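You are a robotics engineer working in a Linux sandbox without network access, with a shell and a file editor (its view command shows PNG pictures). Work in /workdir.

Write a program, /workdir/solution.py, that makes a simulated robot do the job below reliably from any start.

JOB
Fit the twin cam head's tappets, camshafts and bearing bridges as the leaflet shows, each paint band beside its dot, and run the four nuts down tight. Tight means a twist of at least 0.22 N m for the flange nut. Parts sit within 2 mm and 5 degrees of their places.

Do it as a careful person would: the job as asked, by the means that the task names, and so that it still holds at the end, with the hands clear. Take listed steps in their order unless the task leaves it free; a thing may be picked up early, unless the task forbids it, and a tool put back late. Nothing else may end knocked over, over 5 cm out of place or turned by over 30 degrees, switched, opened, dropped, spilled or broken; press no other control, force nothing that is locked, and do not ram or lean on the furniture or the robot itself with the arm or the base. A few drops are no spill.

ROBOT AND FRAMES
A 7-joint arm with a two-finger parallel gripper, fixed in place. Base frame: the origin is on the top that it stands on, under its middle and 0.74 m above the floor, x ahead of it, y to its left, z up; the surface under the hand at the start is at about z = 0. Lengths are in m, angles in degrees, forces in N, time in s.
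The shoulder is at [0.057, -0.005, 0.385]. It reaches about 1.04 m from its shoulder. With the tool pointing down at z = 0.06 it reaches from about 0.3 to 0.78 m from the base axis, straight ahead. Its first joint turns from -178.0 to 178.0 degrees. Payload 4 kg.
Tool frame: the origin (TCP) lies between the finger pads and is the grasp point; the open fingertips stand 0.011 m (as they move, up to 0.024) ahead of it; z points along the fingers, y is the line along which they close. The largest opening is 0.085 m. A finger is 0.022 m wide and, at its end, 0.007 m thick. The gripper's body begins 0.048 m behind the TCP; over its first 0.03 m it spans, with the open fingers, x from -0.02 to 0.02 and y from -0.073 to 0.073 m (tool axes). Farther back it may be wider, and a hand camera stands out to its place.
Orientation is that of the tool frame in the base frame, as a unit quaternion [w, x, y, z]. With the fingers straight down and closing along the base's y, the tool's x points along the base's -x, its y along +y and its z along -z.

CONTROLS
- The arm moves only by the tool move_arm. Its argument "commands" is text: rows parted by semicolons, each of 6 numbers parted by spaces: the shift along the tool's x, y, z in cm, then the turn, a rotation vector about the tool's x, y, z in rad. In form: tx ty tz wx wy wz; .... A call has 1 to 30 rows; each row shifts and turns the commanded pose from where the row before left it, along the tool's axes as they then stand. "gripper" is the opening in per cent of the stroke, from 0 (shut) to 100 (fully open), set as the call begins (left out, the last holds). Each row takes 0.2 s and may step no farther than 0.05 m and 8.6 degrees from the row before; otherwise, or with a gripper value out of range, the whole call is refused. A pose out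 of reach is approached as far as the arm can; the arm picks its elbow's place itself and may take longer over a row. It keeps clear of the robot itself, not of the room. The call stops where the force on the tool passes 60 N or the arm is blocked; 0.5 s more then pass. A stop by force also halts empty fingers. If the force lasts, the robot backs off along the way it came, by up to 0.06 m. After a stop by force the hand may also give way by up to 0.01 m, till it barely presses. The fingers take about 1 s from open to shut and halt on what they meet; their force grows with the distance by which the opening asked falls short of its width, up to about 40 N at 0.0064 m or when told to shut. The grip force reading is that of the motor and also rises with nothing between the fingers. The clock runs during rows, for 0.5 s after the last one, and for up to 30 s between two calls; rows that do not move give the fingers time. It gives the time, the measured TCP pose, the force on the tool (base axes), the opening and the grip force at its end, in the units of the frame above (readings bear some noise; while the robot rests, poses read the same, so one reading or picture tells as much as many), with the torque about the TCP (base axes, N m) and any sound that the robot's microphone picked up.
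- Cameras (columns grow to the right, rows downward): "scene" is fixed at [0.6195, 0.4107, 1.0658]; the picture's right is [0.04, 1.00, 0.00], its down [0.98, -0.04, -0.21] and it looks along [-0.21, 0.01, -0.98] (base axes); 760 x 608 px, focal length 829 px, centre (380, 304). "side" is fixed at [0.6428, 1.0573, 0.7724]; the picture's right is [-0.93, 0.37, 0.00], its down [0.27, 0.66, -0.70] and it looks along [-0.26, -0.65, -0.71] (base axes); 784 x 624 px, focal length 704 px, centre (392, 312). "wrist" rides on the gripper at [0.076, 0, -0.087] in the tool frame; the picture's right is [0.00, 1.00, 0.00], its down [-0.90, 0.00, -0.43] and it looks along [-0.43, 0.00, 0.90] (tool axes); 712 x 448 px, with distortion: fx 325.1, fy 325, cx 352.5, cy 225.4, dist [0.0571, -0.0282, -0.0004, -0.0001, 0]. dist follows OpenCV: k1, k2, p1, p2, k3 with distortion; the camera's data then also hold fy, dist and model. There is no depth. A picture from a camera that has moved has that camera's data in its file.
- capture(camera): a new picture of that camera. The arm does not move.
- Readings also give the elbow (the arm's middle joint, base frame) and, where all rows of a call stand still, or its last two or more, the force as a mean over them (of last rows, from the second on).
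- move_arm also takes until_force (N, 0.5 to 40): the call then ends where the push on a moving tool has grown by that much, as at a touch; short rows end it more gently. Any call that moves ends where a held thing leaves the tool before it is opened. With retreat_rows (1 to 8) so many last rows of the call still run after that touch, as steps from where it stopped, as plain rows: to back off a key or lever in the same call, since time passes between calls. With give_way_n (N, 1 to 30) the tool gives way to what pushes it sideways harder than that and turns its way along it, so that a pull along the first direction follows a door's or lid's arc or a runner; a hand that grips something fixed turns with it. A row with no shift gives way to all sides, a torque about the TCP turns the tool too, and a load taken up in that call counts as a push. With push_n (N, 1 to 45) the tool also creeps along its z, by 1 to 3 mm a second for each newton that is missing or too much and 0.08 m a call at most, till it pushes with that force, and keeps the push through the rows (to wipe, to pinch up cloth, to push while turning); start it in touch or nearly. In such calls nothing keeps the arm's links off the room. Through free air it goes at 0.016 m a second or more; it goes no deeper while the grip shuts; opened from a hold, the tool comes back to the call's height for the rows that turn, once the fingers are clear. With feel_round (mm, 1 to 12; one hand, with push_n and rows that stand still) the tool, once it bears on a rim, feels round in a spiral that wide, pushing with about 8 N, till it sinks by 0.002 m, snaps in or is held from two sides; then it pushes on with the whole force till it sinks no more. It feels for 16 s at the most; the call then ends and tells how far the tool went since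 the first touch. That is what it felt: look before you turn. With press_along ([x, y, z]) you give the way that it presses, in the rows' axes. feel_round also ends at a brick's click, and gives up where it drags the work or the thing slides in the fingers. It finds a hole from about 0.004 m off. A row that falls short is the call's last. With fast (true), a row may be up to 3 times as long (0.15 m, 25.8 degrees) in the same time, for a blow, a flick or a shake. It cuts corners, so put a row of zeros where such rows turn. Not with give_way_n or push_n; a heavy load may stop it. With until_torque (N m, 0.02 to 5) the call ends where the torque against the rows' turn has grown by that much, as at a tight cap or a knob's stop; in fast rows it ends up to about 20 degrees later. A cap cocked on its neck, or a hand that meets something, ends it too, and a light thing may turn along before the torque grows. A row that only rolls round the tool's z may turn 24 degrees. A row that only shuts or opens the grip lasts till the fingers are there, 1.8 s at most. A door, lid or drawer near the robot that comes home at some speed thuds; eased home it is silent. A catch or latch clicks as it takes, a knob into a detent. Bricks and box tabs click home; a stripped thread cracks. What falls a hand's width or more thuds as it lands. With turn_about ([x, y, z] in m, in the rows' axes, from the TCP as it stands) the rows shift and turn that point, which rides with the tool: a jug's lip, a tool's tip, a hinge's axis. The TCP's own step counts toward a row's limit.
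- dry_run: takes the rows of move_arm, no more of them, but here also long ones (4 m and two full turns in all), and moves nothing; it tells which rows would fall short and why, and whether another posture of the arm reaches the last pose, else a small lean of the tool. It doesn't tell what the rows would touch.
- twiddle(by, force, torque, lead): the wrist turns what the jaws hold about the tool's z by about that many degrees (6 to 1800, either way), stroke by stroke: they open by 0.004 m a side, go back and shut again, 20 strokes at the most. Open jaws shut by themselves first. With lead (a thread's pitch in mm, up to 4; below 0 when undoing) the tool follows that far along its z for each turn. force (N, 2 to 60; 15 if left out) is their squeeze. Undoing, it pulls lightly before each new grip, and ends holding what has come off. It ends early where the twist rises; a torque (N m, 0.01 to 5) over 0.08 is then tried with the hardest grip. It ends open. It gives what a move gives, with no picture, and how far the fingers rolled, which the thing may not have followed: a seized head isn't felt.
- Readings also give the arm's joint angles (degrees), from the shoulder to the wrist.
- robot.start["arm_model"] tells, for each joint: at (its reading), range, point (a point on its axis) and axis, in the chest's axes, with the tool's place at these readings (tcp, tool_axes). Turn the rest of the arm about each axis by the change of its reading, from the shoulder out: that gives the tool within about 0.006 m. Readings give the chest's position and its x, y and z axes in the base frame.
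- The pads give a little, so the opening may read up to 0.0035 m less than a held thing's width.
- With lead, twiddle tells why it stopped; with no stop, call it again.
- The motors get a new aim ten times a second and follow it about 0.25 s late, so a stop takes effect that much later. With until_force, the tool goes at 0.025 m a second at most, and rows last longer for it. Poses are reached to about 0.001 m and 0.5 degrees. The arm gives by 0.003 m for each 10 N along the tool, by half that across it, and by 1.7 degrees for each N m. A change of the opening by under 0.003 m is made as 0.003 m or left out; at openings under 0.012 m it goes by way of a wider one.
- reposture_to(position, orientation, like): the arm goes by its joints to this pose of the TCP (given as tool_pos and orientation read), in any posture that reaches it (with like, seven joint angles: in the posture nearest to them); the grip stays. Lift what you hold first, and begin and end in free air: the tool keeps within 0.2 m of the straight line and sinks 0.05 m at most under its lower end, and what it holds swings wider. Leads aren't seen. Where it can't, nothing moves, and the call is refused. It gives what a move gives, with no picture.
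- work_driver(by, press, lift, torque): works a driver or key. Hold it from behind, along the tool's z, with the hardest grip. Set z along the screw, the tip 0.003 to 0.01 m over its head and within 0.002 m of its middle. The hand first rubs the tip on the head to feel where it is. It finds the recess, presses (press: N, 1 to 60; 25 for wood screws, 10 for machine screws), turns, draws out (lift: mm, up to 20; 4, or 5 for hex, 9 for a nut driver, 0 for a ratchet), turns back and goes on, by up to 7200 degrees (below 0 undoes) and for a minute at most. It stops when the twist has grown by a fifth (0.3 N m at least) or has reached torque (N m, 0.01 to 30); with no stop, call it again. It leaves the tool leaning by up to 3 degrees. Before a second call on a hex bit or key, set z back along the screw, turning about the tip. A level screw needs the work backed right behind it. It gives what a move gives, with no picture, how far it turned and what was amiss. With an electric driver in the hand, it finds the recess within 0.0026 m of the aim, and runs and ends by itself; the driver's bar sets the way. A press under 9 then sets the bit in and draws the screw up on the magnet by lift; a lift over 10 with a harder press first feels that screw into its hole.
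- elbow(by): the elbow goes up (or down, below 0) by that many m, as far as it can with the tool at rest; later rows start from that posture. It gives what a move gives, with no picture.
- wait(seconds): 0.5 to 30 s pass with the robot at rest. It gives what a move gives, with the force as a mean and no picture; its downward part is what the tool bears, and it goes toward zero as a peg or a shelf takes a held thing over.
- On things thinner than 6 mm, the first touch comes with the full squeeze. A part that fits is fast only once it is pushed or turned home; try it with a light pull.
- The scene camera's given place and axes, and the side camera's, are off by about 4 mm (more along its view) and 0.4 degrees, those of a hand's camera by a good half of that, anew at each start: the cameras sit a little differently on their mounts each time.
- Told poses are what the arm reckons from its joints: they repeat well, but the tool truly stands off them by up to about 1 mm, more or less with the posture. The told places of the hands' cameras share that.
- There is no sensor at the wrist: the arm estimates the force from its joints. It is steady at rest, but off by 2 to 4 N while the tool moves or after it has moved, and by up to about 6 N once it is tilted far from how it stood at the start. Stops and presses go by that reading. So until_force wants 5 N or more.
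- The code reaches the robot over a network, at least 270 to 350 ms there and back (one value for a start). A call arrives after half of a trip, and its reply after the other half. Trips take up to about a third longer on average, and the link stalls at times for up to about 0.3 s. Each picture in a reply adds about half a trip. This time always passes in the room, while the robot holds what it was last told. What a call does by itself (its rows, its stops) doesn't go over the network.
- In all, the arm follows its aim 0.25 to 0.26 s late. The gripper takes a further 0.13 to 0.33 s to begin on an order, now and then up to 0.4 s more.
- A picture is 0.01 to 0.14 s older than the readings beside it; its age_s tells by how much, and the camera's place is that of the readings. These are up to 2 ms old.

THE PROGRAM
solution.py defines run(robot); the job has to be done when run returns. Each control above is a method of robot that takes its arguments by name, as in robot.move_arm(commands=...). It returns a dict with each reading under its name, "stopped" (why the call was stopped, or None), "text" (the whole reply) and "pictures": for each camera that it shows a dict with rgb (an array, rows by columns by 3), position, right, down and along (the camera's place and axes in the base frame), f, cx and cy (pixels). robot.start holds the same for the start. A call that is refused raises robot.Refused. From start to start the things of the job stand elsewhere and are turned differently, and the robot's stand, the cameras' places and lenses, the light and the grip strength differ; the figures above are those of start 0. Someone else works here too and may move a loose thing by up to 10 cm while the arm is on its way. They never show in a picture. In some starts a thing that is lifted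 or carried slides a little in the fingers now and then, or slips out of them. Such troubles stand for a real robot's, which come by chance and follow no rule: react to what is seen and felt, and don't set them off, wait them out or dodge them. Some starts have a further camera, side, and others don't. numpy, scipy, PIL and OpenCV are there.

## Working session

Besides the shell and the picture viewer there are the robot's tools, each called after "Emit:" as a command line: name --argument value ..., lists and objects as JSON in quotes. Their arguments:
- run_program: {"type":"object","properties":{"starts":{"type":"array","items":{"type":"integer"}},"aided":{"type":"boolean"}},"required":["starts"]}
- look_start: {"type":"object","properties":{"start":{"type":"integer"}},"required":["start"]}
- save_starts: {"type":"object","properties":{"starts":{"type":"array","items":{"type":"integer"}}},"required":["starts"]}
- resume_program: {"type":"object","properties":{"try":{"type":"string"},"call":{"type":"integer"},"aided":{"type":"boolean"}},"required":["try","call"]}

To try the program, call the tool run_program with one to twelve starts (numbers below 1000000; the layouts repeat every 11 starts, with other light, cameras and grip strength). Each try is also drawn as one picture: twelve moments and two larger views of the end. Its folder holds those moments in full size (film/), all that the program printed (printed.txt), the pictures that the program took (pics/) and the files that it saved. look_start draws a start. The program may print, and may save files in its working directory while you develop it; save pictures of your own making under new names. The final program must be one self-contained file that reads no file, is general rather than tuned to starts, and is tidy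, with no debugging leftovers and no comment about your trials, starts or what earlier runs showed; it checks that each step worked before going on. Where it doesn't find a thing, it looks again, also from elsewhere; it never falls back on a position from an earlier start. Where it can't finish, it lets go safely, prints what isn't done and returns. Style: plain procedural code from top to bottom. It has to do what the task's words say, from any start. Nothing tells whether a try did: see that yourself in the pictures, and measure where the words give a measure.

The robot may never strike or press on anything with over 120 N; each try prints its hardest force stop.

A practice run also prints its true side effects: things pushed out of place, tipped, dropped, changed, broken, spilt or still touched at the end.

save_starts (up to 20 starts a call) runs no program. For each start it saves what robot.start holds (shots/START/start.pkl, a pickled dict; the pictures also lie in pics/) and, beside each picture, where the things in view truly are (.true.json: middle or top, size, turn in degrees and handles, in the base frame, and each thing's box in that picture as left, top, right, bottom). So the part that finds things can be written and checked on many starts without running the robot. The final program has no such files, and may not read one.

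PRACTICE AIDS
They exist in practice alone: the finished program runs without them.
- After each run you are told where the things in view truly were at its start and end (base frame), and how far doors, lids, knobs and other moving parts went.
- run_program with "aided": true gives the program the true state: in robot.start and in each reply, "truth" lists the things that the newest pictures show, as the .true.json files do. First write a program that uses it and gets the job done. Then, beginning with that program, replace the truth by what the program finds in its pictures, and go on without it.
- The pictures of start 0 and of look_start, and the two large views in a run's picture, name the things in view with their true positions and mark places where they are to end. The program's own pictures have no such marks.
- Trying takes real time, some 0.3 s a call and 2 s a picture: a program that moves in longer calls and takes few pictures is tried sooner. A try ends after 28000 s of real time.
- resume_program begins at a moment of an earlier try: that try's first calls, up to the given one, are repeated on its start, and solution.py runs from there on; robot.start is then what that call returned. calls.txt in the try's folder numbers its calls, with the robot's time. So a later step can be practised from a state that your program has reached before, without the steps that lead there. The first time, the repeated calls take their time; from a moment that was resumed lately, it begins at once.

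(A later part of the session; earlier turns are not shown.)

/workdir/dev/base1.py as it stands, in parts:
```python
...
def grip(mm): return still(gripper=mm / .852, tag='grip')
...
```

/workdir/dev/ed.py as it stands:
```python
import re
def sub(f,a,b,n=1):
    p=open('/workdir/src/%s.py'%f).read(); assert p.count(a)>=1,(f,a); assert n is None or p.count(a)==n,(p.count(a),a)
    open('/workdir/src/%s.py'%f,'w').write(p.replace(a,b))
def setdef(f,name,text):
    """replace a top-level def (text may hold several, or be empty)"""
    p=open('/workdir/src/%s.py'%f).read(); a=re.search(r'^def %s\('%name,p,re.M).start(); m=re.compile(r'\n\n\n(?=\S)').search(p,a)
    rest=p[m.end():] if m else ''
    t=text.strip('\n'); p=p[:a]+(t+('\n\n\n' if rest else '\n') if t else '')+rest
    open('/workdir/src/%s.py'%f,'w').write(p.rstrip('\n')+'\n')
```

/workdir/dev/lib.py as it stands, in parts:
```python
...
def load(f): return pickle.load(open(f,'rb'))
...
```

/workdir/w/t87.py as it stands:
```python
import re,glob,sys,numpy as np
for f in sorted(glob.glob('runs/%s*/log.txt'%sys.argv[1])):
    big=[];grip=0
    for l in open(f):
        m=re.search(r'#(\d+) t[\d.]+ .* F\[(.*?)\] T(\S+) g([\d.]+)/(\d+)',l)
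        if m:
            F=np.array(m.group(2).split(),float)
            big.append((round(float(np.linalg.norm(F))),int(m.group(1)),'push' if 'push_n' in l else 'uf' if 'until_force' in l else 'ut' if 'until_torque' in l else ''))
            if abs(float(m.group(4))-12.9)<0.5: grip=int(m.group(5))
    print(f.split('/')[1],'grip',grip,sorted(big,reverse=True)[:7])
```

View /workdir/w/a.png

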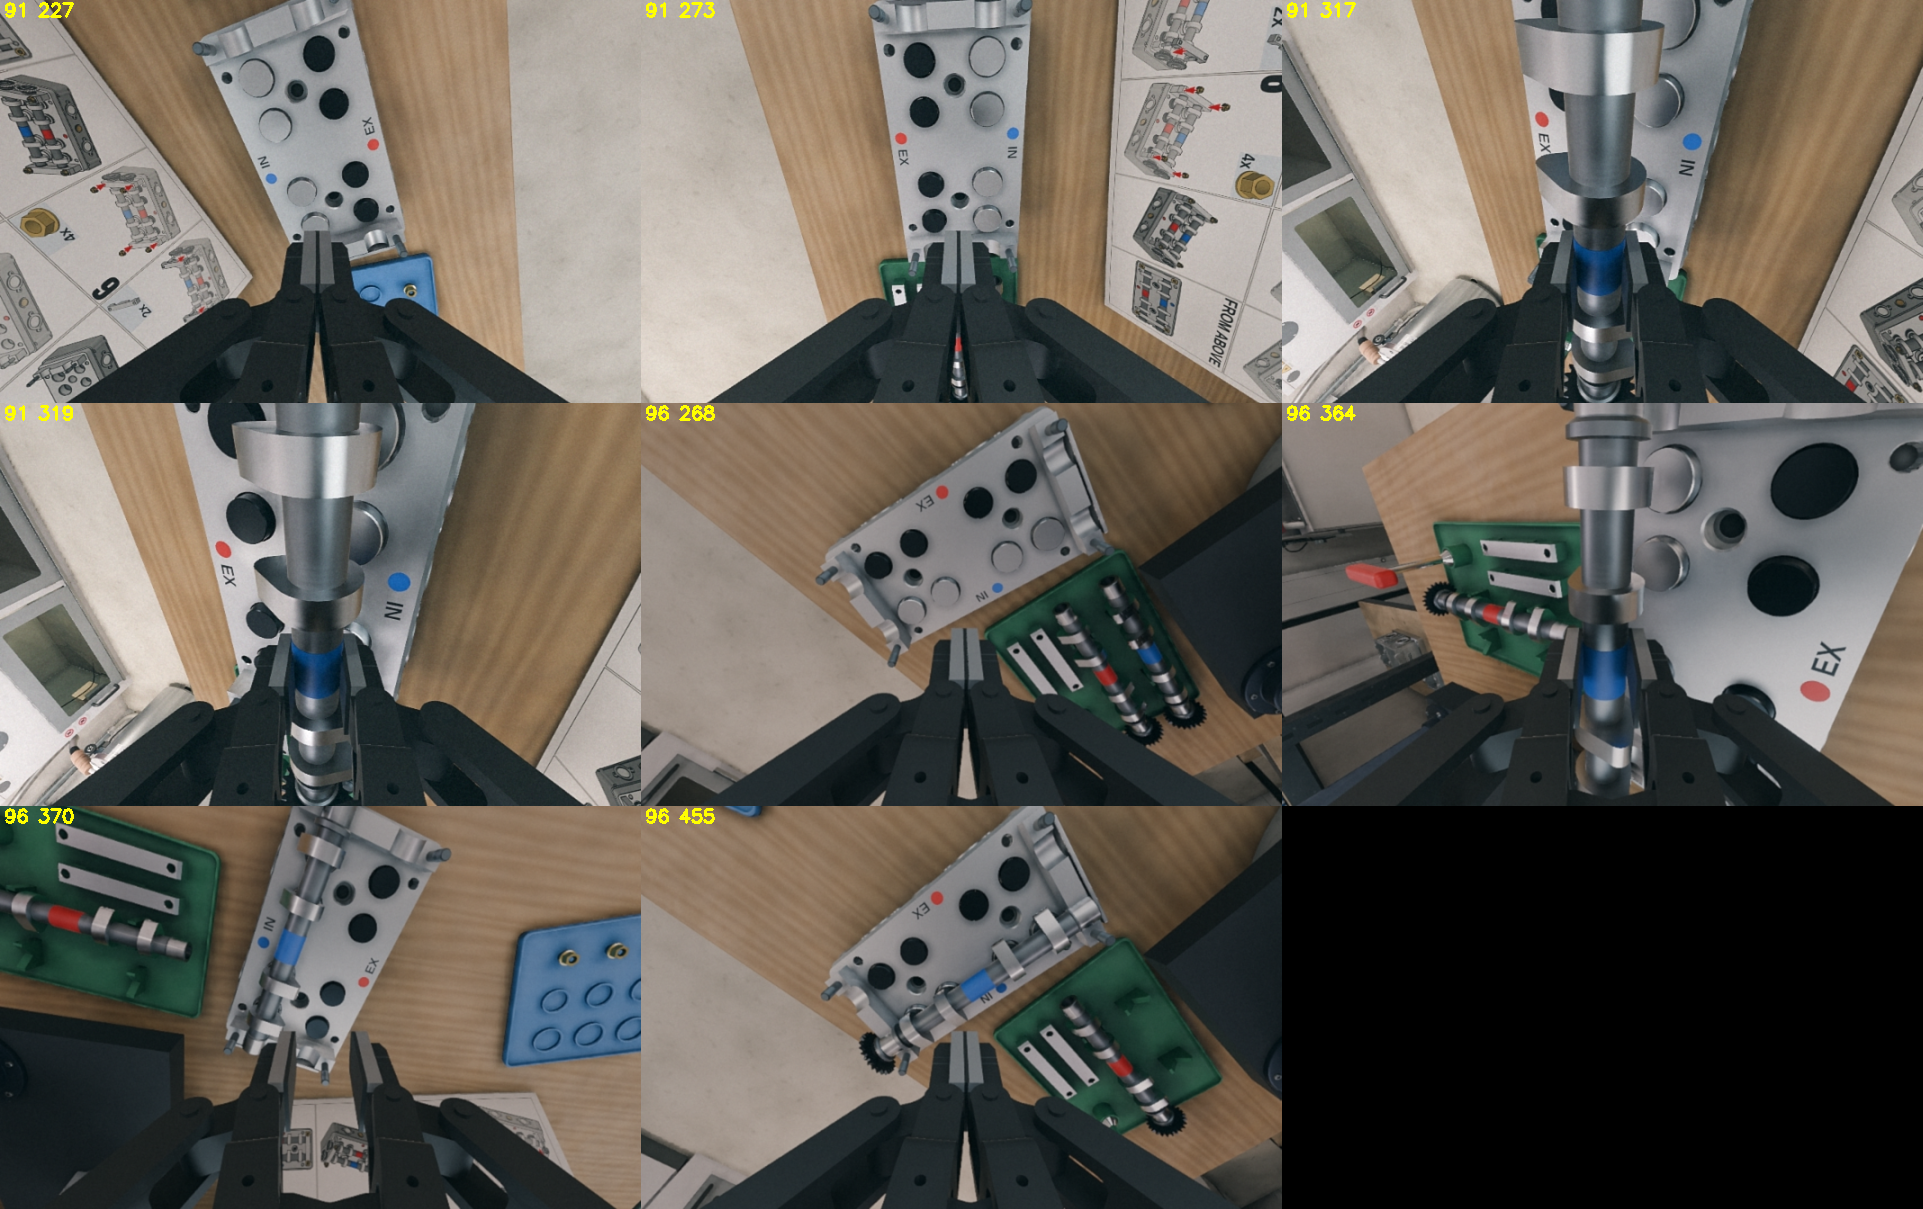

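```bash
cd /workdir && grep -n "run_down" runs/039_start109/log.txt | head; awk '/> run_down/{c++} c==1' runs/039_start109/log.txt | cut -c1-170 | sed -n '1,200p' | grep -E "#|run_down" | tail -32; ls w/*.py | tail -30; grep -l -i "torque" w/*.py dev/*.py | head
```

```text
651:    > run_down <[-102.5  -47.3  120. ] y0.0>
721:    < run_down  True
756:    > run_down <[-102.5   47.3  120. ] y0.0>
828:    < run_down  True
864:    > run_down <[102.5 -47.3 120. ] y0.0>
937:    < run_down  True
973:    > run_down <[102.5  47.3 120. ] y0.0>
1045:    < run_down  True
      #349 t631.0 21r <[426.6 445.9 131.7] y-119.5 l[-0.1 -0.1]> e[ 0.1  0.9 -0.8] F[-1.7  0.9  1. ] T0.10 g13.0/34 j7 -135 until_torque=0.22 
      #350 t632.7 1r <[426.8 445.1 132.8] y-119.3 l[-0.1  0.1]> e[0.3 0.1 0.3] F[ 0.2 -0.8 -0.3] T0.09 g21.2/0 j7 -135 gap=0.021 
      #351 t638.2 21r <[426.9 445.1 137.3] y-179.2 l[-0.  -0.2]> e[ 0.4  0.1 -0.2] F[-0.9 -0.8  1.7] T0.07 g21.2/0 j7 102  
      #352 pic wrist settle[ 0.3 -0.   0.1] e[ 0.3  0.  -0. ]
      #353 t639.9 1r <[426.1 444.9 132. ] y179.5 l[-0.2  0.2]> e[-0.5 -0.1 -0.5] F[ 0.5 -1.7  1.6] T0.07 g21.2/0 j7 101  
      #354 t641.5 1r <[426.3 445.1 132.5] y179.5 l[-0.2  0.1]> e[-0.3  0.1  0. ] F[ 1.2 -0.7  1.6] T0.07 g13.3/34 j7 101 gap=0 
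      #355 t646.9 21r <[426.5 446.2 131. ] y-119.3 l[-0.3  0. ]> e[-0.1  1.2 -0.5] F[1.3 0.8 1.9] T0.09 g13.0/33 j7 -134 until_torque=0.22 
      #356 t648.4 1r <[426.7 445.1 131.6] y-119.3 l[0.1 0.4]> e[0.1 0.1 0.1] F[ 1.2 -1.7  1.3] T0.07 g21.2/0 j7 -134 gap=0.021 
      #357 t653.8 21r <[426.8 445.  136.4] y-179.0 l[0.  0.1]> e[ 0.2  0.  -0.1] F[ 1.4 -0.1  0. ] T0.14 g21.2/0 j7 102  
      #358 pic wrist settle[-0.1  0.   0. ] e[ 0.1  0.  -0. ]
      #359 t655.5 1r <[426.6 444.9 131.5] y179.2 l[-0.   0.1]> e[ 0.1 -0.3  0.1] F[ 1.7 -0.1  1.7] T0.15 g21.2/0 j7 101  
      #360 t657.2 1r <[426.7 445.1 131.8] y179.3 l[-0.   0.1]> e[ 0.2 -0.1  0.4] F[2.1 1.1 1.5] T0.16 g13.0/34 j7 101 gap=0 
      #361 t659.2 21r <[426.4 444.8 131.1] y130.1 l[-0.3  0. ]> e[-0.1 -0.4  0.7] F[1.5 0.7 3. ] T0.23 g13.3/34 j7 64 until_torque=0.22 stopped in row 6: the torque grew 
      #362 t660.5 2r <[426.2 445.  131.1] y126.6 l[-0.2  0.2]> e[-0.2  0.2  0. ] F[ 1.3 -0.4  0.8] T0.43 g13.7/34 j7 61  
      #363 t661.8 2r <[426.4 444.8 131.1] y122.6 l[-0.2  0.1]> e[0. 0. 0.] F[-0.4  0.2  0.8] T0.40 g14.0/34 j7 58  
      #364 t663.2 1r <[426.4 444.8 131.1] y122.0 l[-0.2  0.1]> e[0. 0. 0.] F[-0.3  0.4  0.2] T0.10 g20.9/0 j7 57 gap=0.021 
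      #365 t664.4 2r <[426.9 445.  166.4] y122.0 l[-0.1 -0.1]> e[0.5 0.2 0.3] F[ 1.9  0.6 -1.7] T-0.02 g20.9/0 j7 58  
    < run_down  True
    #368 t667.2 6r <[610.8 424.  168.6] y95.8 l[0.2 0.5]> e[ 0.1 -0.6 -1.4] F[ 1.8  0.6 -0.3] T0.13 g20.9/0 j7 54  
    #369 pic wrist settle[0.3 0.3 0.5] e[0. 0. 0.]
    #370 t669.5 4r <[610.3 423.1  71.2] y95.8 l[-0.2  0. ]> e[-0.1 -0.2  0.2] F[0.4 0.3 1.8] T0.21 g20.9/0 j7 53  
    #371 pic wrist settle[ 0.3  0.1 -0.4] e[ 0.1 -0.  -0.1]
    #372 t672.7 9r <[610.7 423.5  37.8] y94.8 l[-0.2  0. ]> e[0.2 0.3 0. ] F[-0.3 -1.6  1.9] T0.21 g20.9/0 j7 52 until_force=7 
    #373 t674.3 1r <[610.5 423.3  37.4] y94.8 l[-0.2  0.1]> e[ 0.   0.1 -0.4] F[-0.3 -1.4  1.8] T0.20 g13.3/34 j7 52 gap=0 
    #374 t678.3 12r <[416.4 351.3 168.7] y84.8 l[-0.5 -0. ]> e[ 0.1  0.1 -1.3] F[ 1.7 -1.2  1.4] T0.05 g13.3/34 j7 30  
    #375 pic wrist settle[0.1 0.2 0.2] e[ 0.1  0.1 -0.4]
    #376 t680.2 2r <[417.9 352.  157.7] y84.8 l[-0.   0.3]> e[0.1 0.2 0.5] F[ 0.6 -0.6  1. ] T0.04 g13.3/34 j7 30  
    #377 pic wrist settle[-0.1 -0.4 -0.2] e[ 0.  -0.1  0.2]
    #378 t682.2 3r <[418.3 351.4 145.8] y84.8 l[-0.   0.2]> e[ 0.3  0.  -0.4] F[ 0.6 -0.8  1.8] T0.16 g13.3/34 j7 30 until_force=8 
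    #379 t683.4 2r <[418.4 350.5 138.1] y84.7 l[-0.1  0.2]> e[ 0.4 -0.9 -0.7] F[ 2.3 -0.2  1. ] T0.20 g13.3/34 j7 30 until_force=8 
  #380 t684.8 1r <[417.9 350.9 138.8] y84.7 l[-0.1  0.2]> e[-0.1 -0.5  0. ] F[0.1 0.  1.4] T0.15 g18.0/0 j7 30 gap=0.0178 
  #381 t686.3 3r <[417.9 351.3 179. ] y84.7 l[-0.1  0.2]> e[-0.1 -0.1  0.2] F[1.1 0.  0.5] T0.04 g18.0/0 j7 30  
w/t62.py
w/t63.py
w/t64.py
w/t65.py
w/t66.py
w/t67.py
w/t68.py
w/t69.py
w/t7.py
w/t70.py
w/t71.py
w/t72.py
w/t73.py
w/t74.py
w/t75.py
w/t76.py
w/t77.py
w/t78.py
w/t8.py
w/t80.py
w/t81.py
w/t82.py
w/t83.py
w/t84.py
w/t85.py
w/t86.py
w/t87.py
w/t9.py
w/tmp_keep.py
w/x_head.py
w/e1.py
w/e24.py
w/e90.py
w/final_v27.py
w/final_v28.py
w/sol_026.py
w/t18.py
w/t77.py
w/t87.py
w/tmp_keep.py
```

```bash
cd /workdir && cat > w/t88.py <<'E'
import re,glob,sys,numpy as np
allv=[]
for f in sorted(glob.glob('runs/037*/log.txt')+glob.glob('runs/039*/log.txt')):
    out=[];cur=None
    for l in open(f):
        if '> run_down' in l: cur=[]
        elif '< run_down' in l and cur is not None:
            # per grip: peak reading while gripped less the reading after release at the same posture
            best=0;grip=[];force=0
            for T,g,G in cur:
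                if G>10: grip.append(T); force=G
                elif grip:
                    best=max(best,max(grip[-4:])-T); grip=[]
            out.append(round(best,2)); cur=None
        elif cur is not None:
            m=re.search(r' T(\S+) g([\d.]+)/(\d+)',l)
            if m: cur.append(tuple(map(float,m.groups())))
    allv+=out
    print(f.split('/')[1],force,out)
a=np.array(allv); print(len(a),a.min(),np.percentile(a,[5,25,50,75]),a.max(),(a<.22).sum())
E
python3 w/t88.py
```

```text
037_start73 27.0 [0.24, 0.24, 0.27, 0.28]
037_start77 33.0 [0.36, 0.36, 0.39, 0.33]
037_start78 33.0 [0.39, 0.31, 0.2, 0.21]
037_start79 27.0 [0.37, 0.34, 0.24, 0.27]
037_start80 31.0 [0.29, 0.33, 0.24, 0.37]
037_start81 27.0 [0.39, 0.21, 0.3, 0.23]
037_start82 30.0 [0.27, 0.36, 0.37, 0.4]
037_start83 35.0 [0.4, 0.28, 0.31, 0.31]
037_start84 38.0 [0.33, 0.41, 0.36, 0.46]
037_start85 37.0 [0.37, 0.49, 0.35, 0.29]
037_start86 44.0 [0.3, 0.5, 0.47, 0.51]
037_start87 32.0 [0.3, 0.21, 0.49, 0.42]
039_start100 39.0 [0.4, 0.31, 0.42, 0.28]
039_start101 36.0 [0.39, 0.28, 0.24, 0.27]
039_start102 32.0 [0.21, 0.24, 0.25, 0.28]
039_start103 43.0 [0.37, 0.44, 0.5, 0.39]
039_start104 33.0 [0.31, 0.26, 0.28, 0.31]
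039_start105 40.0 [0.4, 0.49, 0.4, 0.44]
039_start106 42.0 [0.35, 0.3, 0.44, 0.25]
039_start107 34.0 [0.38, 0.41, 0.23, 0.36]
039_start108 41.0 [0.31, 0.32, 0.4, 0.61]
039_start109 34.0 [0.33, 0.32, 0.29, 0.39]
039_start91 37.0 [0.39, 0.32, 0.35, 0.35]
039_start96 40.0 [0.36, 0.56, 0.39, 0.45]
96 0.2 [0.225  0.28   0.345  0.3925] 0.61 5
```

```bash
cd /workdir && show(){ echo "=== $1 nut $2"; awk -v k=$2 '/> run_down/{c++} c==k{print} /< run_down/&&c==k{exit}' runs/$1/log.txt | grep "#" | sed -E 's/^ +//; s/e\[[^]]*\] //; s/l\[[^]]*\]//' | cut -c1-150 | tail -${3:-14}; }; show 037_start78 3; show 037_start78 4; show 037_start81 2; show 037_start87 2; show 039_start102 1; show 037_start73 1
```

```text
=== 037_start78 nut 3
#499 t948.2 21r <[294.  474.9 136.4] y-166.1 > F[ 1.8  2.2 -1. ] T0.13 g21.1/0 j7 98  
#500 pic wrist settle[ 0.2 -0.  -0. ]
#501 t950.8 5r <[295.9 480.2 131.5] y-129.2 > F[ 0.1  0.2 -0.9] T0.22 g21.1/0 j7 130  
#502 t952.5 1r <[295.8 480.2 131.3] y-129.3 > F[-0.4  0.  -0.6] T0.27 g12.9/32 j7 130 gap=0 
#503 t959.7 24r <[294.4 480.7 130.5] y-105.8 > F[-1.5  2.4  1.1] T0.24 g15.0/33 j7 -135 until_torque=0.22 
#504 t961.2 1r <[296.  480.1 130.4] y-106.0 > F[1.1 1.5 0.2] T0.07 g20.7/0 j7 -135 gap=0.021 
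#505 t966.7 21r <[295.9 480.4 135.5] y-166.4 > F[ 1.1  0.2 -0.1] T0.13 g20.7/0 j7 98  
#506 pic wrist settle[ 0.2  0.1 -0. ]
#507 t968.9 3r <[296.  480.5 130.5] y-143.4 > F[ 0.5 -0.2 -1.2] T0.15 g20.7/0 j7 117  
#508 t970.5 1r <[296.2 480.4 130.3] y-143.2 > F[ 1.2 -0.2 -0.9] T0.32 g13.3/33 j7 118 gap=0 
#509 t973.8 12r <[299.  483.1 129. ] y-161.2 > F[ 0.8 -5.4 25.3] T0.37 g15.0/33 j7 102 push_n=25 
#510 t976.0 6r <[299.1 482.9 129.1] y-161.2 > F[2.9 3.  2.8] T0.23 g15.0/33 j7 102 push_n=3 
#511 t977.8 1r <[299.  482.8 129. ] y-161.2 > F[-0.9  0.7  0.5] T0.17 g20.7/0 j7 102 gap=0.021 
#512 t979.2 2r <[296.7 481.2 161.8] y-161.4 > F[ 2.4  1.1 -0.8] T0.06 g20.7/0 j7 104  
=== 037_start78 nut 4
#581 pic wrist settle[ 0.1 -0.1 -0.2]
#582 t1141.1 2r <[281.4 386.  131.4] y-160.1 > F[ 0.4 -0.7 -0.8] T0.30 g21.1/0 j7 100  
#583 t1142.8 1r <[281.4 385.5 131.3] y-160.1 > F[ 1.5 -2.6 -0.4] T0.18 g12.9/33 j7 100 gap=0 
#584 t1146.8 22r <[281.4 386.  130.9] y3.6 > F[ 1.  -0.2  1.4] T0.31 g13.6/33 j7 -44 until_torque=0.22 stopped in row 16: the torque grew by the amoun
#585 t1148.1 2r <[281.  385.8 130.8] y-0.5 > F[-0.3  0.2  1.8] T0.44 g13.9/33 j7 -46  
#586 t1149.6 1r <[281.  385.8 130.8] y-1.0 > F[-0.2  0.4  0.7] T0.23 g20.7/0 j7 -47 gap=0.021 
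#587 t1153.1 13r <[281.2 385.9 135.7] y179.0 > F[-0.1  0.5 -0.7] T0.14 g20.7/0 j7 84  
#588 pic wrist settle[-0.  0. -0.]
#589 t1154.9 1r <[280.4 385.7 131. ] y-174.3 > F[ 0.6  2.  -0.3] T0.17 g20.7/0 j7 89  
#590 t1156.6 1r <[280.3 385.2 131.1] y-174.3 > F[ 0.1 -0.1  0.6] T0.16 g13.3/33 j7 89 gap=0 
#591 t1159.9 12r <[281.6 385.5 128.9] y168.1 > F[ 1.3 -9.3 24.8] T0.31 g15.0/33 j7 74 push_n=25 
#592 t1161.9 6r <[281.6 385.5 128.9] y167.8 > F[ 4.2 -3.1  3.1] T0.21 g15.0/33 j7 74 push_n=3 
#593 t1164.6 1r <[281.6 385.5 128.9] y167.8 > F[ 1.7 -0.1  0.5] T0.13 g20.7/0 j7 74 gap=0.021 
#594 t1165.9 2r <[281.4 385.8 164.2] y167.8 > F[-0.1  1.3  0.6] T0.07 g20.7/0 j7 77  
=== 037_start81 nut 2
#622 pic wrist settle[ 0.1 -0.3 -0. ]
#623 t1237.5 1r <[405.6 418.1 132.4] y-179.3 > F[-0.3  0.8 -0.4] T0.14 g21.1/0 j7 103  
#624 t1239.0 1r <[405.5 417.6 131.9] y-179.3 > F[-0.5  0.  -0.5] T0.11 g12.9/27 j7 103 gap=0 
#625 t1241.7 22r <[405.  418.2 131.3] y90.6 > F[-0.1  0.7  0.1] T0.11 g13.6/27 j7 30 until_torque=0.22 stopped in row 8: the torque grew by the amount
#626 t1243.0 2r <[405.1 418.  131.3] y87.0 > F[ 0.7 -0.2  0.4] T0.39 g13.9/27 j7 27  
#627 t1244.7 1r <[405.1 418.  131.3] y86.9 > F[0.3 0.  0.2] T0.18 g20.7/0 j7 27 gap=0.021 
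#628 t1247.5 9r <[405.2 417.7 136.5] y-153.3 > F[-0.2  0.  -0.4] T0.00 g20.7/0 j7 120  
#629 pic wrist settle[ 0. -0.  0.]
#630 t1249.4 2r <[406.5 417.6 131.3] y-143.4 > F[ 0.2 -1.4  0.5] T0.16 g20.7/0 j7 129  
#631 t1251.0 1r <[405.8 418.  131.1] y-143.3 > F[-0.3  0.1  0.4] T0.15 g13.3/27 j7 129 gap=0 
#632 t1254.3 12r <[408.4 418.6 127.9] y-161.0 > F[-3.2 -4.1 25.8] T0.28 g15.0/27 j7 113 push_n=25 
#633 t1256.3 6r <[408.4 418.5 127.9] y-161.2 > F[2.2 2.6 3.2] T0.19 g15.0/27 j7 113 push_n=3 
#634 t1258.2 1r <[408.4 418.5 127.9] y-161.2 > F[-0.2  0.   0. ] T0.11 g20.7/0 j7 113 gap=0.021 
#635 t1259.5 2r <[405.6 418.1 160.3] y-161.2 > F[ 0.2  0.  -0.3] T-0.09 g20.7/0 j7 114  
=== 037_start87 nut 2
#485 t869.2 9r <[420.6 350.8 137.1] y-147.3 > F[1.2 1.3 2.2] T0.08 g21.3/0 j7 124  
#486 pic wrist settle[ 0. -0. -0.]
#487 t870.9 1r <[423.3 354.4 132.8] y-147.1 > F[0.3 0.7 2.6] T0.16 g21.3/0 j7 125  
#488 t872.3 1r <[423.3 354.2 132.8] y-147.1 > F[0.5 0.6 2.8] T0.16 g12.9/32 j7 125 gap=0 
#489 t878.9 24r <[423.1 354.  131.7] y-125.7 > F[-0.4  0.1  3.7] T-0.12 g14.4/32 j7 -133 until_torque=0.22 
#490 t880.3 1r <[423.1 354.  131.7] y-125.7 > F[ 0.3 -0.2  3.2] T-0.02 g21.3/0 j7 -133 gap=0.021 
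#491 t885.9 22r <[423.5 354.1 136.4] y174.5 > F[0.9 0.4 2.2] T-0.01 g21.3/0 j7 100  
#492 pic wrist settle[-0.1  0.1  0.3]
#493 t887.8 2r <[423.3 353.5 131. ] y162.1 > F[-0.3  0.1  3.9] T-0.06 g21.3/0 j7 89  
#494 t889.4 1r <[424.1 353.7 130.8] y161.7 > F[ 1.2 -0.2  2.8] T0.04 g13.2/32 j7 89 gap=0 
#495 t892.6 12r <[426.1 353.4 128.5] y144.0 > F[-3.3 -4.5 24. ] T0.17 g14.7/32 j7 74 push_n=25 
#496 t894.6 6r <[426.1 353.4 128.7] y143.8 > F[3.2 2.  3.8] T0.03 g14.7/31 j7 74 push_n=3 
#497 t896.0 1r <[424.7 353.5 128.1] y143.8 > F[1.7 0.4 2.2] T-0.04 g20.7/0 j7 74 gap=0.021 
#498 t897.3 2r <[424.2 353.  163. ] y143.8 > F[0.9 1.  4.8] T0.04 g20.7/0 j7 76  
=== 039_start102 nut 1
#363 t618.8 1r <[411.  231.3 130.9] y163.4 > F[ 0.8  0.4 -0.3] T0.06 g21.3/0 j7 89  
#364 t620.3 1r <[411.2 231.4 131.5] y163.3 > F[1.7 0.7 0.8] T0.04 g12.9/32 j7 89 gap=0 
#365 t622.8 22r <[410.2 231.2 130.6] y78.6 > F[-1.5 -1.2  0.2] T0.22 g13.2/32 j7 25 until_torque=0.22 stopped in row 8: the torque grew by the amount 
#366 t624.0 2r <[410.2 231.  130.6] y75.0 > F[-0.1 -1.5  0.4] T0.30 g13.7/32 j7 23  
#367 t625.4 2r <[410.1 231.  130.5] y71.0 > F[ 0.1 -1.5  1.7] T0.30 g14.0/32 j7 20  
#368 t626.8 1r <[410.1 231.  130.5] y70.4 > F[ 0.  -1.1  0.6] T0.09 g20.7/0 j7 19 gap=0.021 
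#369 t629.5 9r <[410.  230.5 135.1] y-169.6 > F[-0.6 -2.8 -0.1] T-0.08 g20.7/0 j7 109  
#370 pic wrist settle[-0. -0. -0.]
#371 t631.3 2r <[411.2 232.3 131.7] y-159.5 > F[-1.9 -1.6 -0.8] T-0.04 g20.7/0 j7 117  
#372 t632.8 1r <[411.2 232.1 131.9] y-159.7 > F[-2.  -1.6 -0.7] T-0.05 g12.9/32 j7 117 gap=0 
#373 t636.0 12r <[413.4 232.  128.9] y-177.3 > F[-4.5 -4.9 23.4] T0.02 g14.3/31 j7 102 push_n=25 
#374 t638.0 6r <[413.3 231.9 129.3] y-177.3 > F[ 2.1 -3.1  4.1] T0.03 g14.3/32 j7 102 push_n=3 
#375 t639.9 1r <[413.3 231.9 129.3] y-177.3 > F[-0.5 -2.6  0. ] T-0.02 g20.4/0 j7 102 gap=0.021 
#376 t641.1 2r <[411.9 231.6 163.4] y-177.6 > F[-0.4 -2.1 -1. ] T-0.06 g20.4/0 j7 105  
=== 037_start73 nut 1
#348 t636.1 21r <[244.2 434.3 136.2] y-162.8 > F[-0.7 -0.3  0.2] T-0.02 g21.1/0 j7 95  
#349 pic wrist settle[ 0.2 -0.  -0. ]
#350 t637.8 1r <[244.  433.6 130.5] y-163.1 tilt180 to0> F[-0.8  0.1  0.3] T0.05 g21.1/0 j7 95  
#351 t639.3 1r <[244.3 433.5 131. ] y-163.1 > F[-0.8  0.   0.9] T0.06 g12.8/26 j7 95 gap=0 
#352 t645.8 22r <[244.  433.6 130.4] y-102.6 > F[-2.4 -1.1  0.7] T0.10 g14.4/26 j7 -131 until_torque=0.22 
#353 t647.2 1r <[244.  433.6 130.4] y-103.1 > F[0.1 0.1 2. ] T-0.01 g21.1/0 j7 -132 gap=0.021 
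#354 t652.4 21r <[244.7 433.4 135.8] y-162.9 > F[ 0.2 -0.1 -0.5] T-0.22 g21.1/0 j7 96  
#355 pic wrist settle[-0.  -0.2  0.1]
#356 t654.5 3r <[244.3 433.7 130. ] y-146.8 > F[-1.2 -1.9  0.5] T-0.11 g21.1/0 j7 108  
#357 t656.0 1r <[244.2 433.9 131. ] y-146.9 > F[-1.  -1.1  0.7] T-0.15 g13.1/27 j7 108 gap=0 
#358 t659.2 12r <[245.8 434.3 128. ] y-164.3 > F[-0.6 -3.3 12.8] T0.16 g14.4/27 j7 94 push_n=25 
#359 t661.3 6r <[245.8 434.2 128.4] y-164.4 > F[1.4 0.1 1.3] T0.11 g14.4/27 j7 94 push_n=3 
#360 t662.7 1r <[244.1 434.  128.1] y-164.3 > F[ 1.6 -0.6  2.5] T-0.08 g20.3/0 j7 94 gap=0.021 
#361 t664.0 2r <[245.3 433.3 162.4] y-164.4 tilt180 to0> F[-1.4  0.7  0.1] T-0.19 g20.8/0 j7 96  
```

```bash
cd /workdir && cat > w/t89.py <<'E'
import re,glob,numpy as np
rows=[];bd=[]
for f in sorted(glob.glob('runs/03[3-9]*/log.txt')):
    cur=[];on=False
    for l in open(f):
        if '> run_down' in l: on=True;cur=[]
        elif '< run_down' in l: on=False
        elif on:
            m=re.search(r' (\d+)r .* T(\S+) g([\d.]+)/(\d+)',l)
            if not m: continue
            n,T,g,G=map(float,m.groups())
            if G>10: cur.append((n,T,g,G,l))
            elif cur:
                F=cur[0][3]
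                steps=[c for c in cur[1:] if c[0]==2 and 'until' not in c[4] and 'push' not in c[4] and c[2]>13.45]
                if steps: rows.append((F,steps[-1][2],steps[-1][1]-T))
                cur=[]
r=np.array(rows)
for lo,hi in ((24,29),(29,33),(33,37),(37,46)):
    s=r[(r[:,0]>=lo)&(r[:,0]<hi)&(r[:,1]<14.25)]
    print('grip %d-%d N: n=%d mean %.3f sd %.3f se %.3f'%(lo,hi,len(s),s[:,2].mean(),s[:,2].std(),s[:,2].std()/len(s)**.5))
print('min grip',r[:,0].min())
E
python3 w/t89.py; cmp solution.py w/final_v28.py && cmp solution.py runs/038_start88/solution.py && echo "final in place"
```

```text
grip 24-29 N: n=16 mean 0.204 sd 0.035 se 0.009
grip 29-33 N: n=22 mean 0.221 sd 0.046 se 0.010
grip 33-37 N: n=34 mean 0.240 sd 0.051 se 0.009
grip 37-46 N: n=59 mean 0.310 sd 0.055 se 0.007
min grip 26.0
final in place
```

```bash
cd /workdir && cat w/t77.py | head -60; echo ------; cat w/t18.py | head -60; echo -----; cat w/e90.py | head -80; ls runs | tr '\n' ' '; python3 w/t87.py 03 | cut -c1-24 | tr '\n' ';'
```

```text
import sys,re
for run in sys.argv[1:]:
    L=open('/workdir/runs/%s/log.txt'%run).read().split('\n'); out=[]; seq=[]; n=0
    for l in L:
        if '> run_down' in l: seq=[]; n=0
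        m=re.search(r' T(\S+) g([\d.]+)/(\d+)',l)
        if m: seq.append((float(m.group(1)),float(m.group(2)),int(m.group(3)))); n+='until_torque' in l
        if '< run_down' in l:
            k=max(i for i,s in enumerate(seq) if s[1]<18)
            out.append('%s n%d T[%s] g%.1f/%d after %.2f'%(l.split()[-1],n,' '.join('%.2f'%s[0] for s in seq[k-2:k+1]),seq[k][1],seq[k][2],seq[k+1][0]))
    print(run[-2:],' | '.join(out))
------
exec(open('/workdir/dev/lib.py').read())
import sys
for run in sys.argv[1:]:
    R=run_data(run)[0]; tot=0; prev=None
    for n,(name,kw,r) in enumerate(R):
        if name!='move_arm': continue
        w,x,y,z=r['orientation']; yaw=yaw_and_lean(Rotation.from_quat([x,y,z,w]).as_matrix())[0]/DEG
        if 'until_torque' in kw:
            rows=np.array([q.split() for q in kw['commands'].split(';')],float); want=rows[:,5].sum()/DEG
            d=(prev-yaw)%360 if want>2 else 0
            tot+=d*(r['finger_gap']>.01); print(n,'asked %.0f did %.0f total %.0f'%(want,d,tot),'gap %.1f'%(r['finger_gap']*1e3),'T %.2f (before %.2f)'%(r['torque'][2],pt),(r['stopped'] or '')[:60])
        if 'until_force' in kw: tot=0
        prev=yaw; pt=r['torque'][2]
-----
exec(open('/workdir/dev/ed.py').read())
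sub('p1','''    arm.gap = reply['finger_gap']
    arm.force = vec(*reply['wrist_force'])
    arm.twist = reply['torque'][2]
    arm.last_joint = reply['joint angles'][6] * DEG
    arm.elbow = vec(*reply['elbow'])
    arm.stopped = reply['stopped']
    return reply
''','''    arm.gap, arm.joints, arm.reply = reply['finger_gap'], vec(*reply['joint angles']) * DEG, reply
    return reply
''')
sub('p1','return arm.last_joint + wrap(roll_of(arm.aim) - arm.last_joint)','return arm.joints[6] + wrap(roll_of(arm.aim) - arm.joints[6])')
sub('p1','elbow = arm.elbow - SHOULDER',"elbow = arm.reply['elbow'] - SHOULDER")
sub('p3','if arm.stopped:',"if arm.reply['stopped']:")
sub('p1','''def travel(goal):''','''def unflip_wrist():
    """Bring the wrist back if it has flipped over, which halves the turn that it has left either way."""
    if abs(arm.joints[4]) < 110 * DEG or arm.joints[5] > 0:
        return
    goal = arm.aim
    move(at_height(goal, max(goal[0][2], 0.32)))
    like = np.r_[arm.joints[:4], wrap(arm.joints[4:] * [1, -1, 1] + [np.pi, 0, np.pi])] / DEG
    with suppress(arm.robot.Refused):
        take_reading(arm.robot.reposture_to(position=arm.reply['tool_pos'], orientation=arm.reply['orientation'],
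                                            like=like.tolist()))
        reset_aim()
    move(goal)


def travel(goal):''')
sub('p1','''        lift_elbow()
    return True''','''        lift_elbow()
        unflip_wrist()
    return True''')
sub('p1','from itertools import','from contextlib import suppress\nfrom itertools import')
sub('p1','TIGHT = 0.22\n','TIGHT = 0.22\nFIRM_GRIP = 33\n')
setdef('p3','stroke','''
def jaws_spread():
    """Whether the nut has resisted till its corners spread the jaws, which takes a twist of more than TIGHT."""
    return not on_flats() and arm.gap > PARTS['nut'].width


def stroke():
    """Turn the gripped nut as far as the wrist goes, and on by small steps once it resists."""
    if roll_by(-ROLL - wrist_roll(), -0.001, until_torque=TIGHT):
        for _ in range(10):
            if not on_flats() or wrist_roll() < -ROLL - 10 * DEG or roll_by(-4 * DEG, 0):
                break


def bear_down():
    """A short turn with the fingertips pressed on the flange, whose friction adds to the twist that the flats take."""
    sinking = [raised(arm.aim, -0.003 * k) for k in range(1, 7)]
    turning = [spun(sinking[-1], 3 * k * DEG) for k in range(1, 7)]
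    follow(sinking + turning + [raised(turning[-1], 0.004 * k) for k in range(1, 5)])
''')
setdef('p3','run_down','''
def run_down(place):
    """Turn the nut down its stud, stroke by stroke, and tighten it. Tells whether it is tight; None if it is not there.

    A weak grip is spread by little more than the twist that is asked for, and so bears down for one more turn.
    """
    nut, deeper, snug, tight = compose(world.head, place), 0.0, False, False
    if not (world.berth and alike(world.berth, world.head, 0.02, 10 * DEG)):
        world.berth = world.head
    set_jaws(opening('nut'))
    travel(aloft(grip_on(nut)))
    for _ in range(22):
        roll_by(roll_of(grip_on(nut)) - wrist_roll(), 0.005)
        nut = find_nut(nut) or find_nut_again(place, nut[0][2])
        if nut is None:
            return None
        move(raised(grip_on(nut), -deeper))
        set_jaws(0)
        if on_flats():
            before, start, home = wrist_roll(), arm.pose[0], arm.pose[0] + compose(world.berth, place)[0] - nut[0]
            enough = snug or arm.reply['gripper_force'] > FIRM_GRIP
            if snug:
                bear_down()
            else:
                stroke()
002_start2 003_start0 004_start0 005_start0 006_start0 007_start0 008_start0 009_start0 010_start11 011_start0 012_start0 012_start2 013_start0 013_start2 014_start0 014_start2 014_start6 014_start9 015_start0 015_start2 015_start7 015_start9 016_start1 016_start10 016_start13 016_start18 016_start3 016_start4 016_start5 016_start8 017_start20 017_start21 017_start22 017_start23 017_start24 017_start25 017_start26 017_start27 017_start28 017_start29 017_start30 017_start31 018_start0 018_start1 018_start2 018_start3 018_start4 018_start5 018_start6 018_start7 018_start8 018_start9 019_start10 019_start27 019_start30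 019_start31 020_start0 020_start2 020_start9 021_start0 021_start2 021_start4 021_start9 022_start10 022_start13 022_start27 022_start28 022_start30 022_start31 022_start37 022_start39 022_start40 022_start41 023_start0 023_start2 023_start30 023_start4 023_start41 023_start9 024_start10 024_start13 024_start28 024_start30 024_start31 024_start41 025_start13 025_start28 026_start42 026_start43 026_start44 026_start45 026_start46 026_start47 026_start48 026_start49 026_start50 026_start51 026_start52 026_start53 027_start45 028_start43 029_start43 030_start43 031_start43 032_start10 032_start13 032_start27 032_start28 032_start30 032_start31 032_start41 032_start43 032_start45 032_start48 032_start49 032_start50 033_start13 034_start41 035_start54 035_start55 035_start56 035_start57 035_start58 035_start59 035_start60 035_start61 035_start62 035_start63 035_start64 035_start65 036_start56 036_start66 036_start67 036_start68 036_start69 036_start70 036_start71 036_start72 036_start73 036_start74 036_start75 036_start76 037_start73 037_start77 037_start78 037_start79 037_start80 037_start81 037_start82 037_start83 037_start84 037_start85 037_start86 037_start87 038_start88 038_start89 038_start90 038_start91 038_start92 038_start93 038_start94 038_start95 038_start96 038_start97 038_start98 038_start99 039_start100 039_start101 039_start102 039_start103 039_start104 039_start105 039_start106 039_start107 039_start108 039_start109 039_start91 039_start96 032_start10 grip 43 [(11;032_start13 grip 0 [(8, ;032_start27 grip 36 [(10;032_start28 grip 28 [(12;032_start30 grip 40 [(12;032_start31 grip 32 [(8,;032_start41 grip 31 [(8,;032_start43 grip 27 [(11;032_start45 grip 36 [(10;032_start48 grip 27 [(5,;032_start49 grip 27 [(12;032_start50 grip 30 [(13;033_start13 grip 37 [(12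;034_start41 grip 31 [(26;036_start56 grip 30 [(27;036_start66 grip 27 [(28;036_start67 grip 34 [(13;036_start68 grip 31 [(46;036_start69 grip 42 [(18;036_start70 grip 39 [(16;036_start71 grip 41 [(15;036_start72 grip 33 [(26;036_start73 grip 27 [(26;036_start74 grip 42 [(18;036_start75 grip 28 [(25;036_start76 grip 41 [(9,;037_start73 grip 27 [(25;037_start77 grip 33 [(29;037_start78 grip 33 [(27;037_start79 grip 27 [(31;037_start80 grip 31 [(28;037_start81 grip 27 [(27;037_start82 grip 30 [(25;037_start83 grip 35 [(12;037_start84 grip 38 [(6,;037_start85 grip 37 [(11;037_start86 grip 44 [(10;037_start87 grip 32 [(26;039_start100 grip 39 [(1;039_start101 grip 36 [(1;039_start102 grip 32 [(2;039_start103 grip 43 [(1;039_start104 grip 34 [(1;039_start105 grip 40 [(1;039_start106 grip 42 [(7;039_start107 grip 34 [(2;039_start108 grip 41 [(1;039_start109 grip 34 [(1;039_start91 grip 37 [(10;039_start96 grip 39 [(8,;
```

```bash
cd /workdir && cat dev/build.py; ls shots | head -30; python3 - <<'E'
import json,glob
f=glob.glob('/workdir/shots/*/pics/*wrist*.true.json')[0]
j=json.load(open(f)); print(j.keys()); 
for f in glob.glob('/workdir/shots/0/pics/*.true.json'):
    for t in json.load(open(f))['things']:
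        if 'nut' in t['name'] or 'driver' in t['name'] or 'head' in t['name']: print(f[-20:],t)
E
```

```text
import sys,re
src=''.join(open('/workdir/src/%s.py'%f).read() for f in ('p1','p2','p3'))
def dev_source(extra=''):
    names=set(re.findall(r'^def (\w+)',src,re.M))
    enter=[n for n in 'learn_camera find_head survey find_part fit_part pick insert run_down suspects inspect set_aside set_down seated press find_nut_again secure'.split() if n in names]
    exit_=[n for n in 'fit parts_in plan_for head_in calibrate height_over find_nut lower_to feel_in lying_at right_way_round at_rest plan_aside hollowness step_at'.split() if n in names]
    return src+'\nTRACE_ENTER=%r\nTRACE_EXIT=%r\n'%(enter,exit_)+open('/workdir/dev/tail.py').read()+extra
if __name__=='__main__':
    if sys.argv[1:]==['final']: out=src
    else: out=dev_source(''.join('\n'+open(f).read() for f in sys.argv[1:]))
    compile(out,'solution','exec'); open('/workdir/solution.py','w').write(out); print(len(out.split('\n')),'lines')
0
1
10
11
12
13
14
15
16
17
18
19
2
3
4
5
6
7
8
9
dict_keys(['time_s', 'things'])
/000_wrist.true.json {'name': 'twin cam head', 'centre': [0.41, 0.368, 0.058], 'size': [0.24, 0.13, 0.115], 'yaw': 11.0, 'tilt': 0, 'foot_top_z': [0.0, 0.115], 'box': [510, -6, 678, 219]}
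/000_wrist.true.json {'name': 'flange nut', 'centre': [0.442, 0.055, 0.015], 'size': [0.017, 0.017, 0.008], 'yaw': 96.0, 'tilt': 0, 'foot_top_z': [0.011, 0.019], 'box': [315, 124, 327, 137]}
/000_wrist.true.json {'name': 'flange nut', 'centre': [0.437, 0.104, 0.015], 'size': [0.017, 0.017, 0.008], 'yaw': 96.0, 'tilt': 0, 'foot_top_z': [0.011, 0.019], 'box': [352, 119, 365, 133]}
/000_wrist.true.json {'name': 'flange nut', 'centre': [0.431, 0.154, 0.015], 'size': [0.017, 0.017, 0.008], 'yaw': 96.0, 'tilt': 0, 'foot_top_z': [0.011, 0.019], 'box': [391, 115, 404, 128]}
s/000_side.true.json {'name': 'twin cam head', 'centre': [0.41, 0.368, 0.058], 'size': [0.24, 0.13, 0.115], 'yaw': 11.0, 'tilt': 0, 'foot_top_z': [0.0, 0.115], 'box': [270, 228, 453, 391]}
s/000_side.true.json {'name': 'flange nut', 'centre': [0.442, 0.055, 0.015], 'size': [0.017, 0.017, 0.008], 'yaw': 96.0, 'tilt': 0, 'foot_top_z': [0.011, 0.019], 'box': [280, 204, 289, 213]}
s/000_side.true.json {'name': 'flange nut', 'centre': [0.437, 0.104, 0.015], 'size': [0.017, 0.017, 0.008], 'yaw': 96.0, 'tilt': 0, 'foot_top_z': [0.011, 0.019], 'box': [290, 219, 300, 229]}
s/000_side.true.json {'name': 'flange nut', 'centre': [0.431, 0.154, 0.015], 'size': [0.017, 0.017, 0.008], 'yaw': 96.0, 'tilt': 0, 'foot_top_z': [0.011, 0.019], 'box': [302, 236, 312, 245]}
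/000_scene.true.json {'name': 'twin cam head', 'centre': [0.41, 0.368, 0.058], 'size': [0.24, 0.13, 0.115], 'yaw': 11.0, 'tilt': 0, 'foot_top_z': [0.0, 0.115], 'box': [273, 213, 413, 427]}
/000_scene.true.json {'name': 'flange nut', 'centre': [0.442, 0.055, 0.015], 'size': [0.017, 0.017, 0.008], 'yaw': 96.0, 'tilt': 0, 'foot_top_z': [0.011, 0.019], 'box': [89, 350, 103, 363]}
/000_scene.true.json {'name': 'flange nut', 'centre': [0.437, 0.104, 0.015], 'size': [0.017, 0.017, 0.008], 'yaw': 96.0, 'tilt': 0, 'foot_top_z': [0.011, 0.019], 'box': [129, 344, 143, 358]}
/000_scene.true.json {'name': 'flange nut', 'centre': [0.431, 0.154, 0.015], 'size': [0.017, 0.017, 0.008], 'yaw': 96.0, 'tilt': 0, 'foot_top_z': [0.011, 0.019], 'box': [168, 339, 182, 352]}
```

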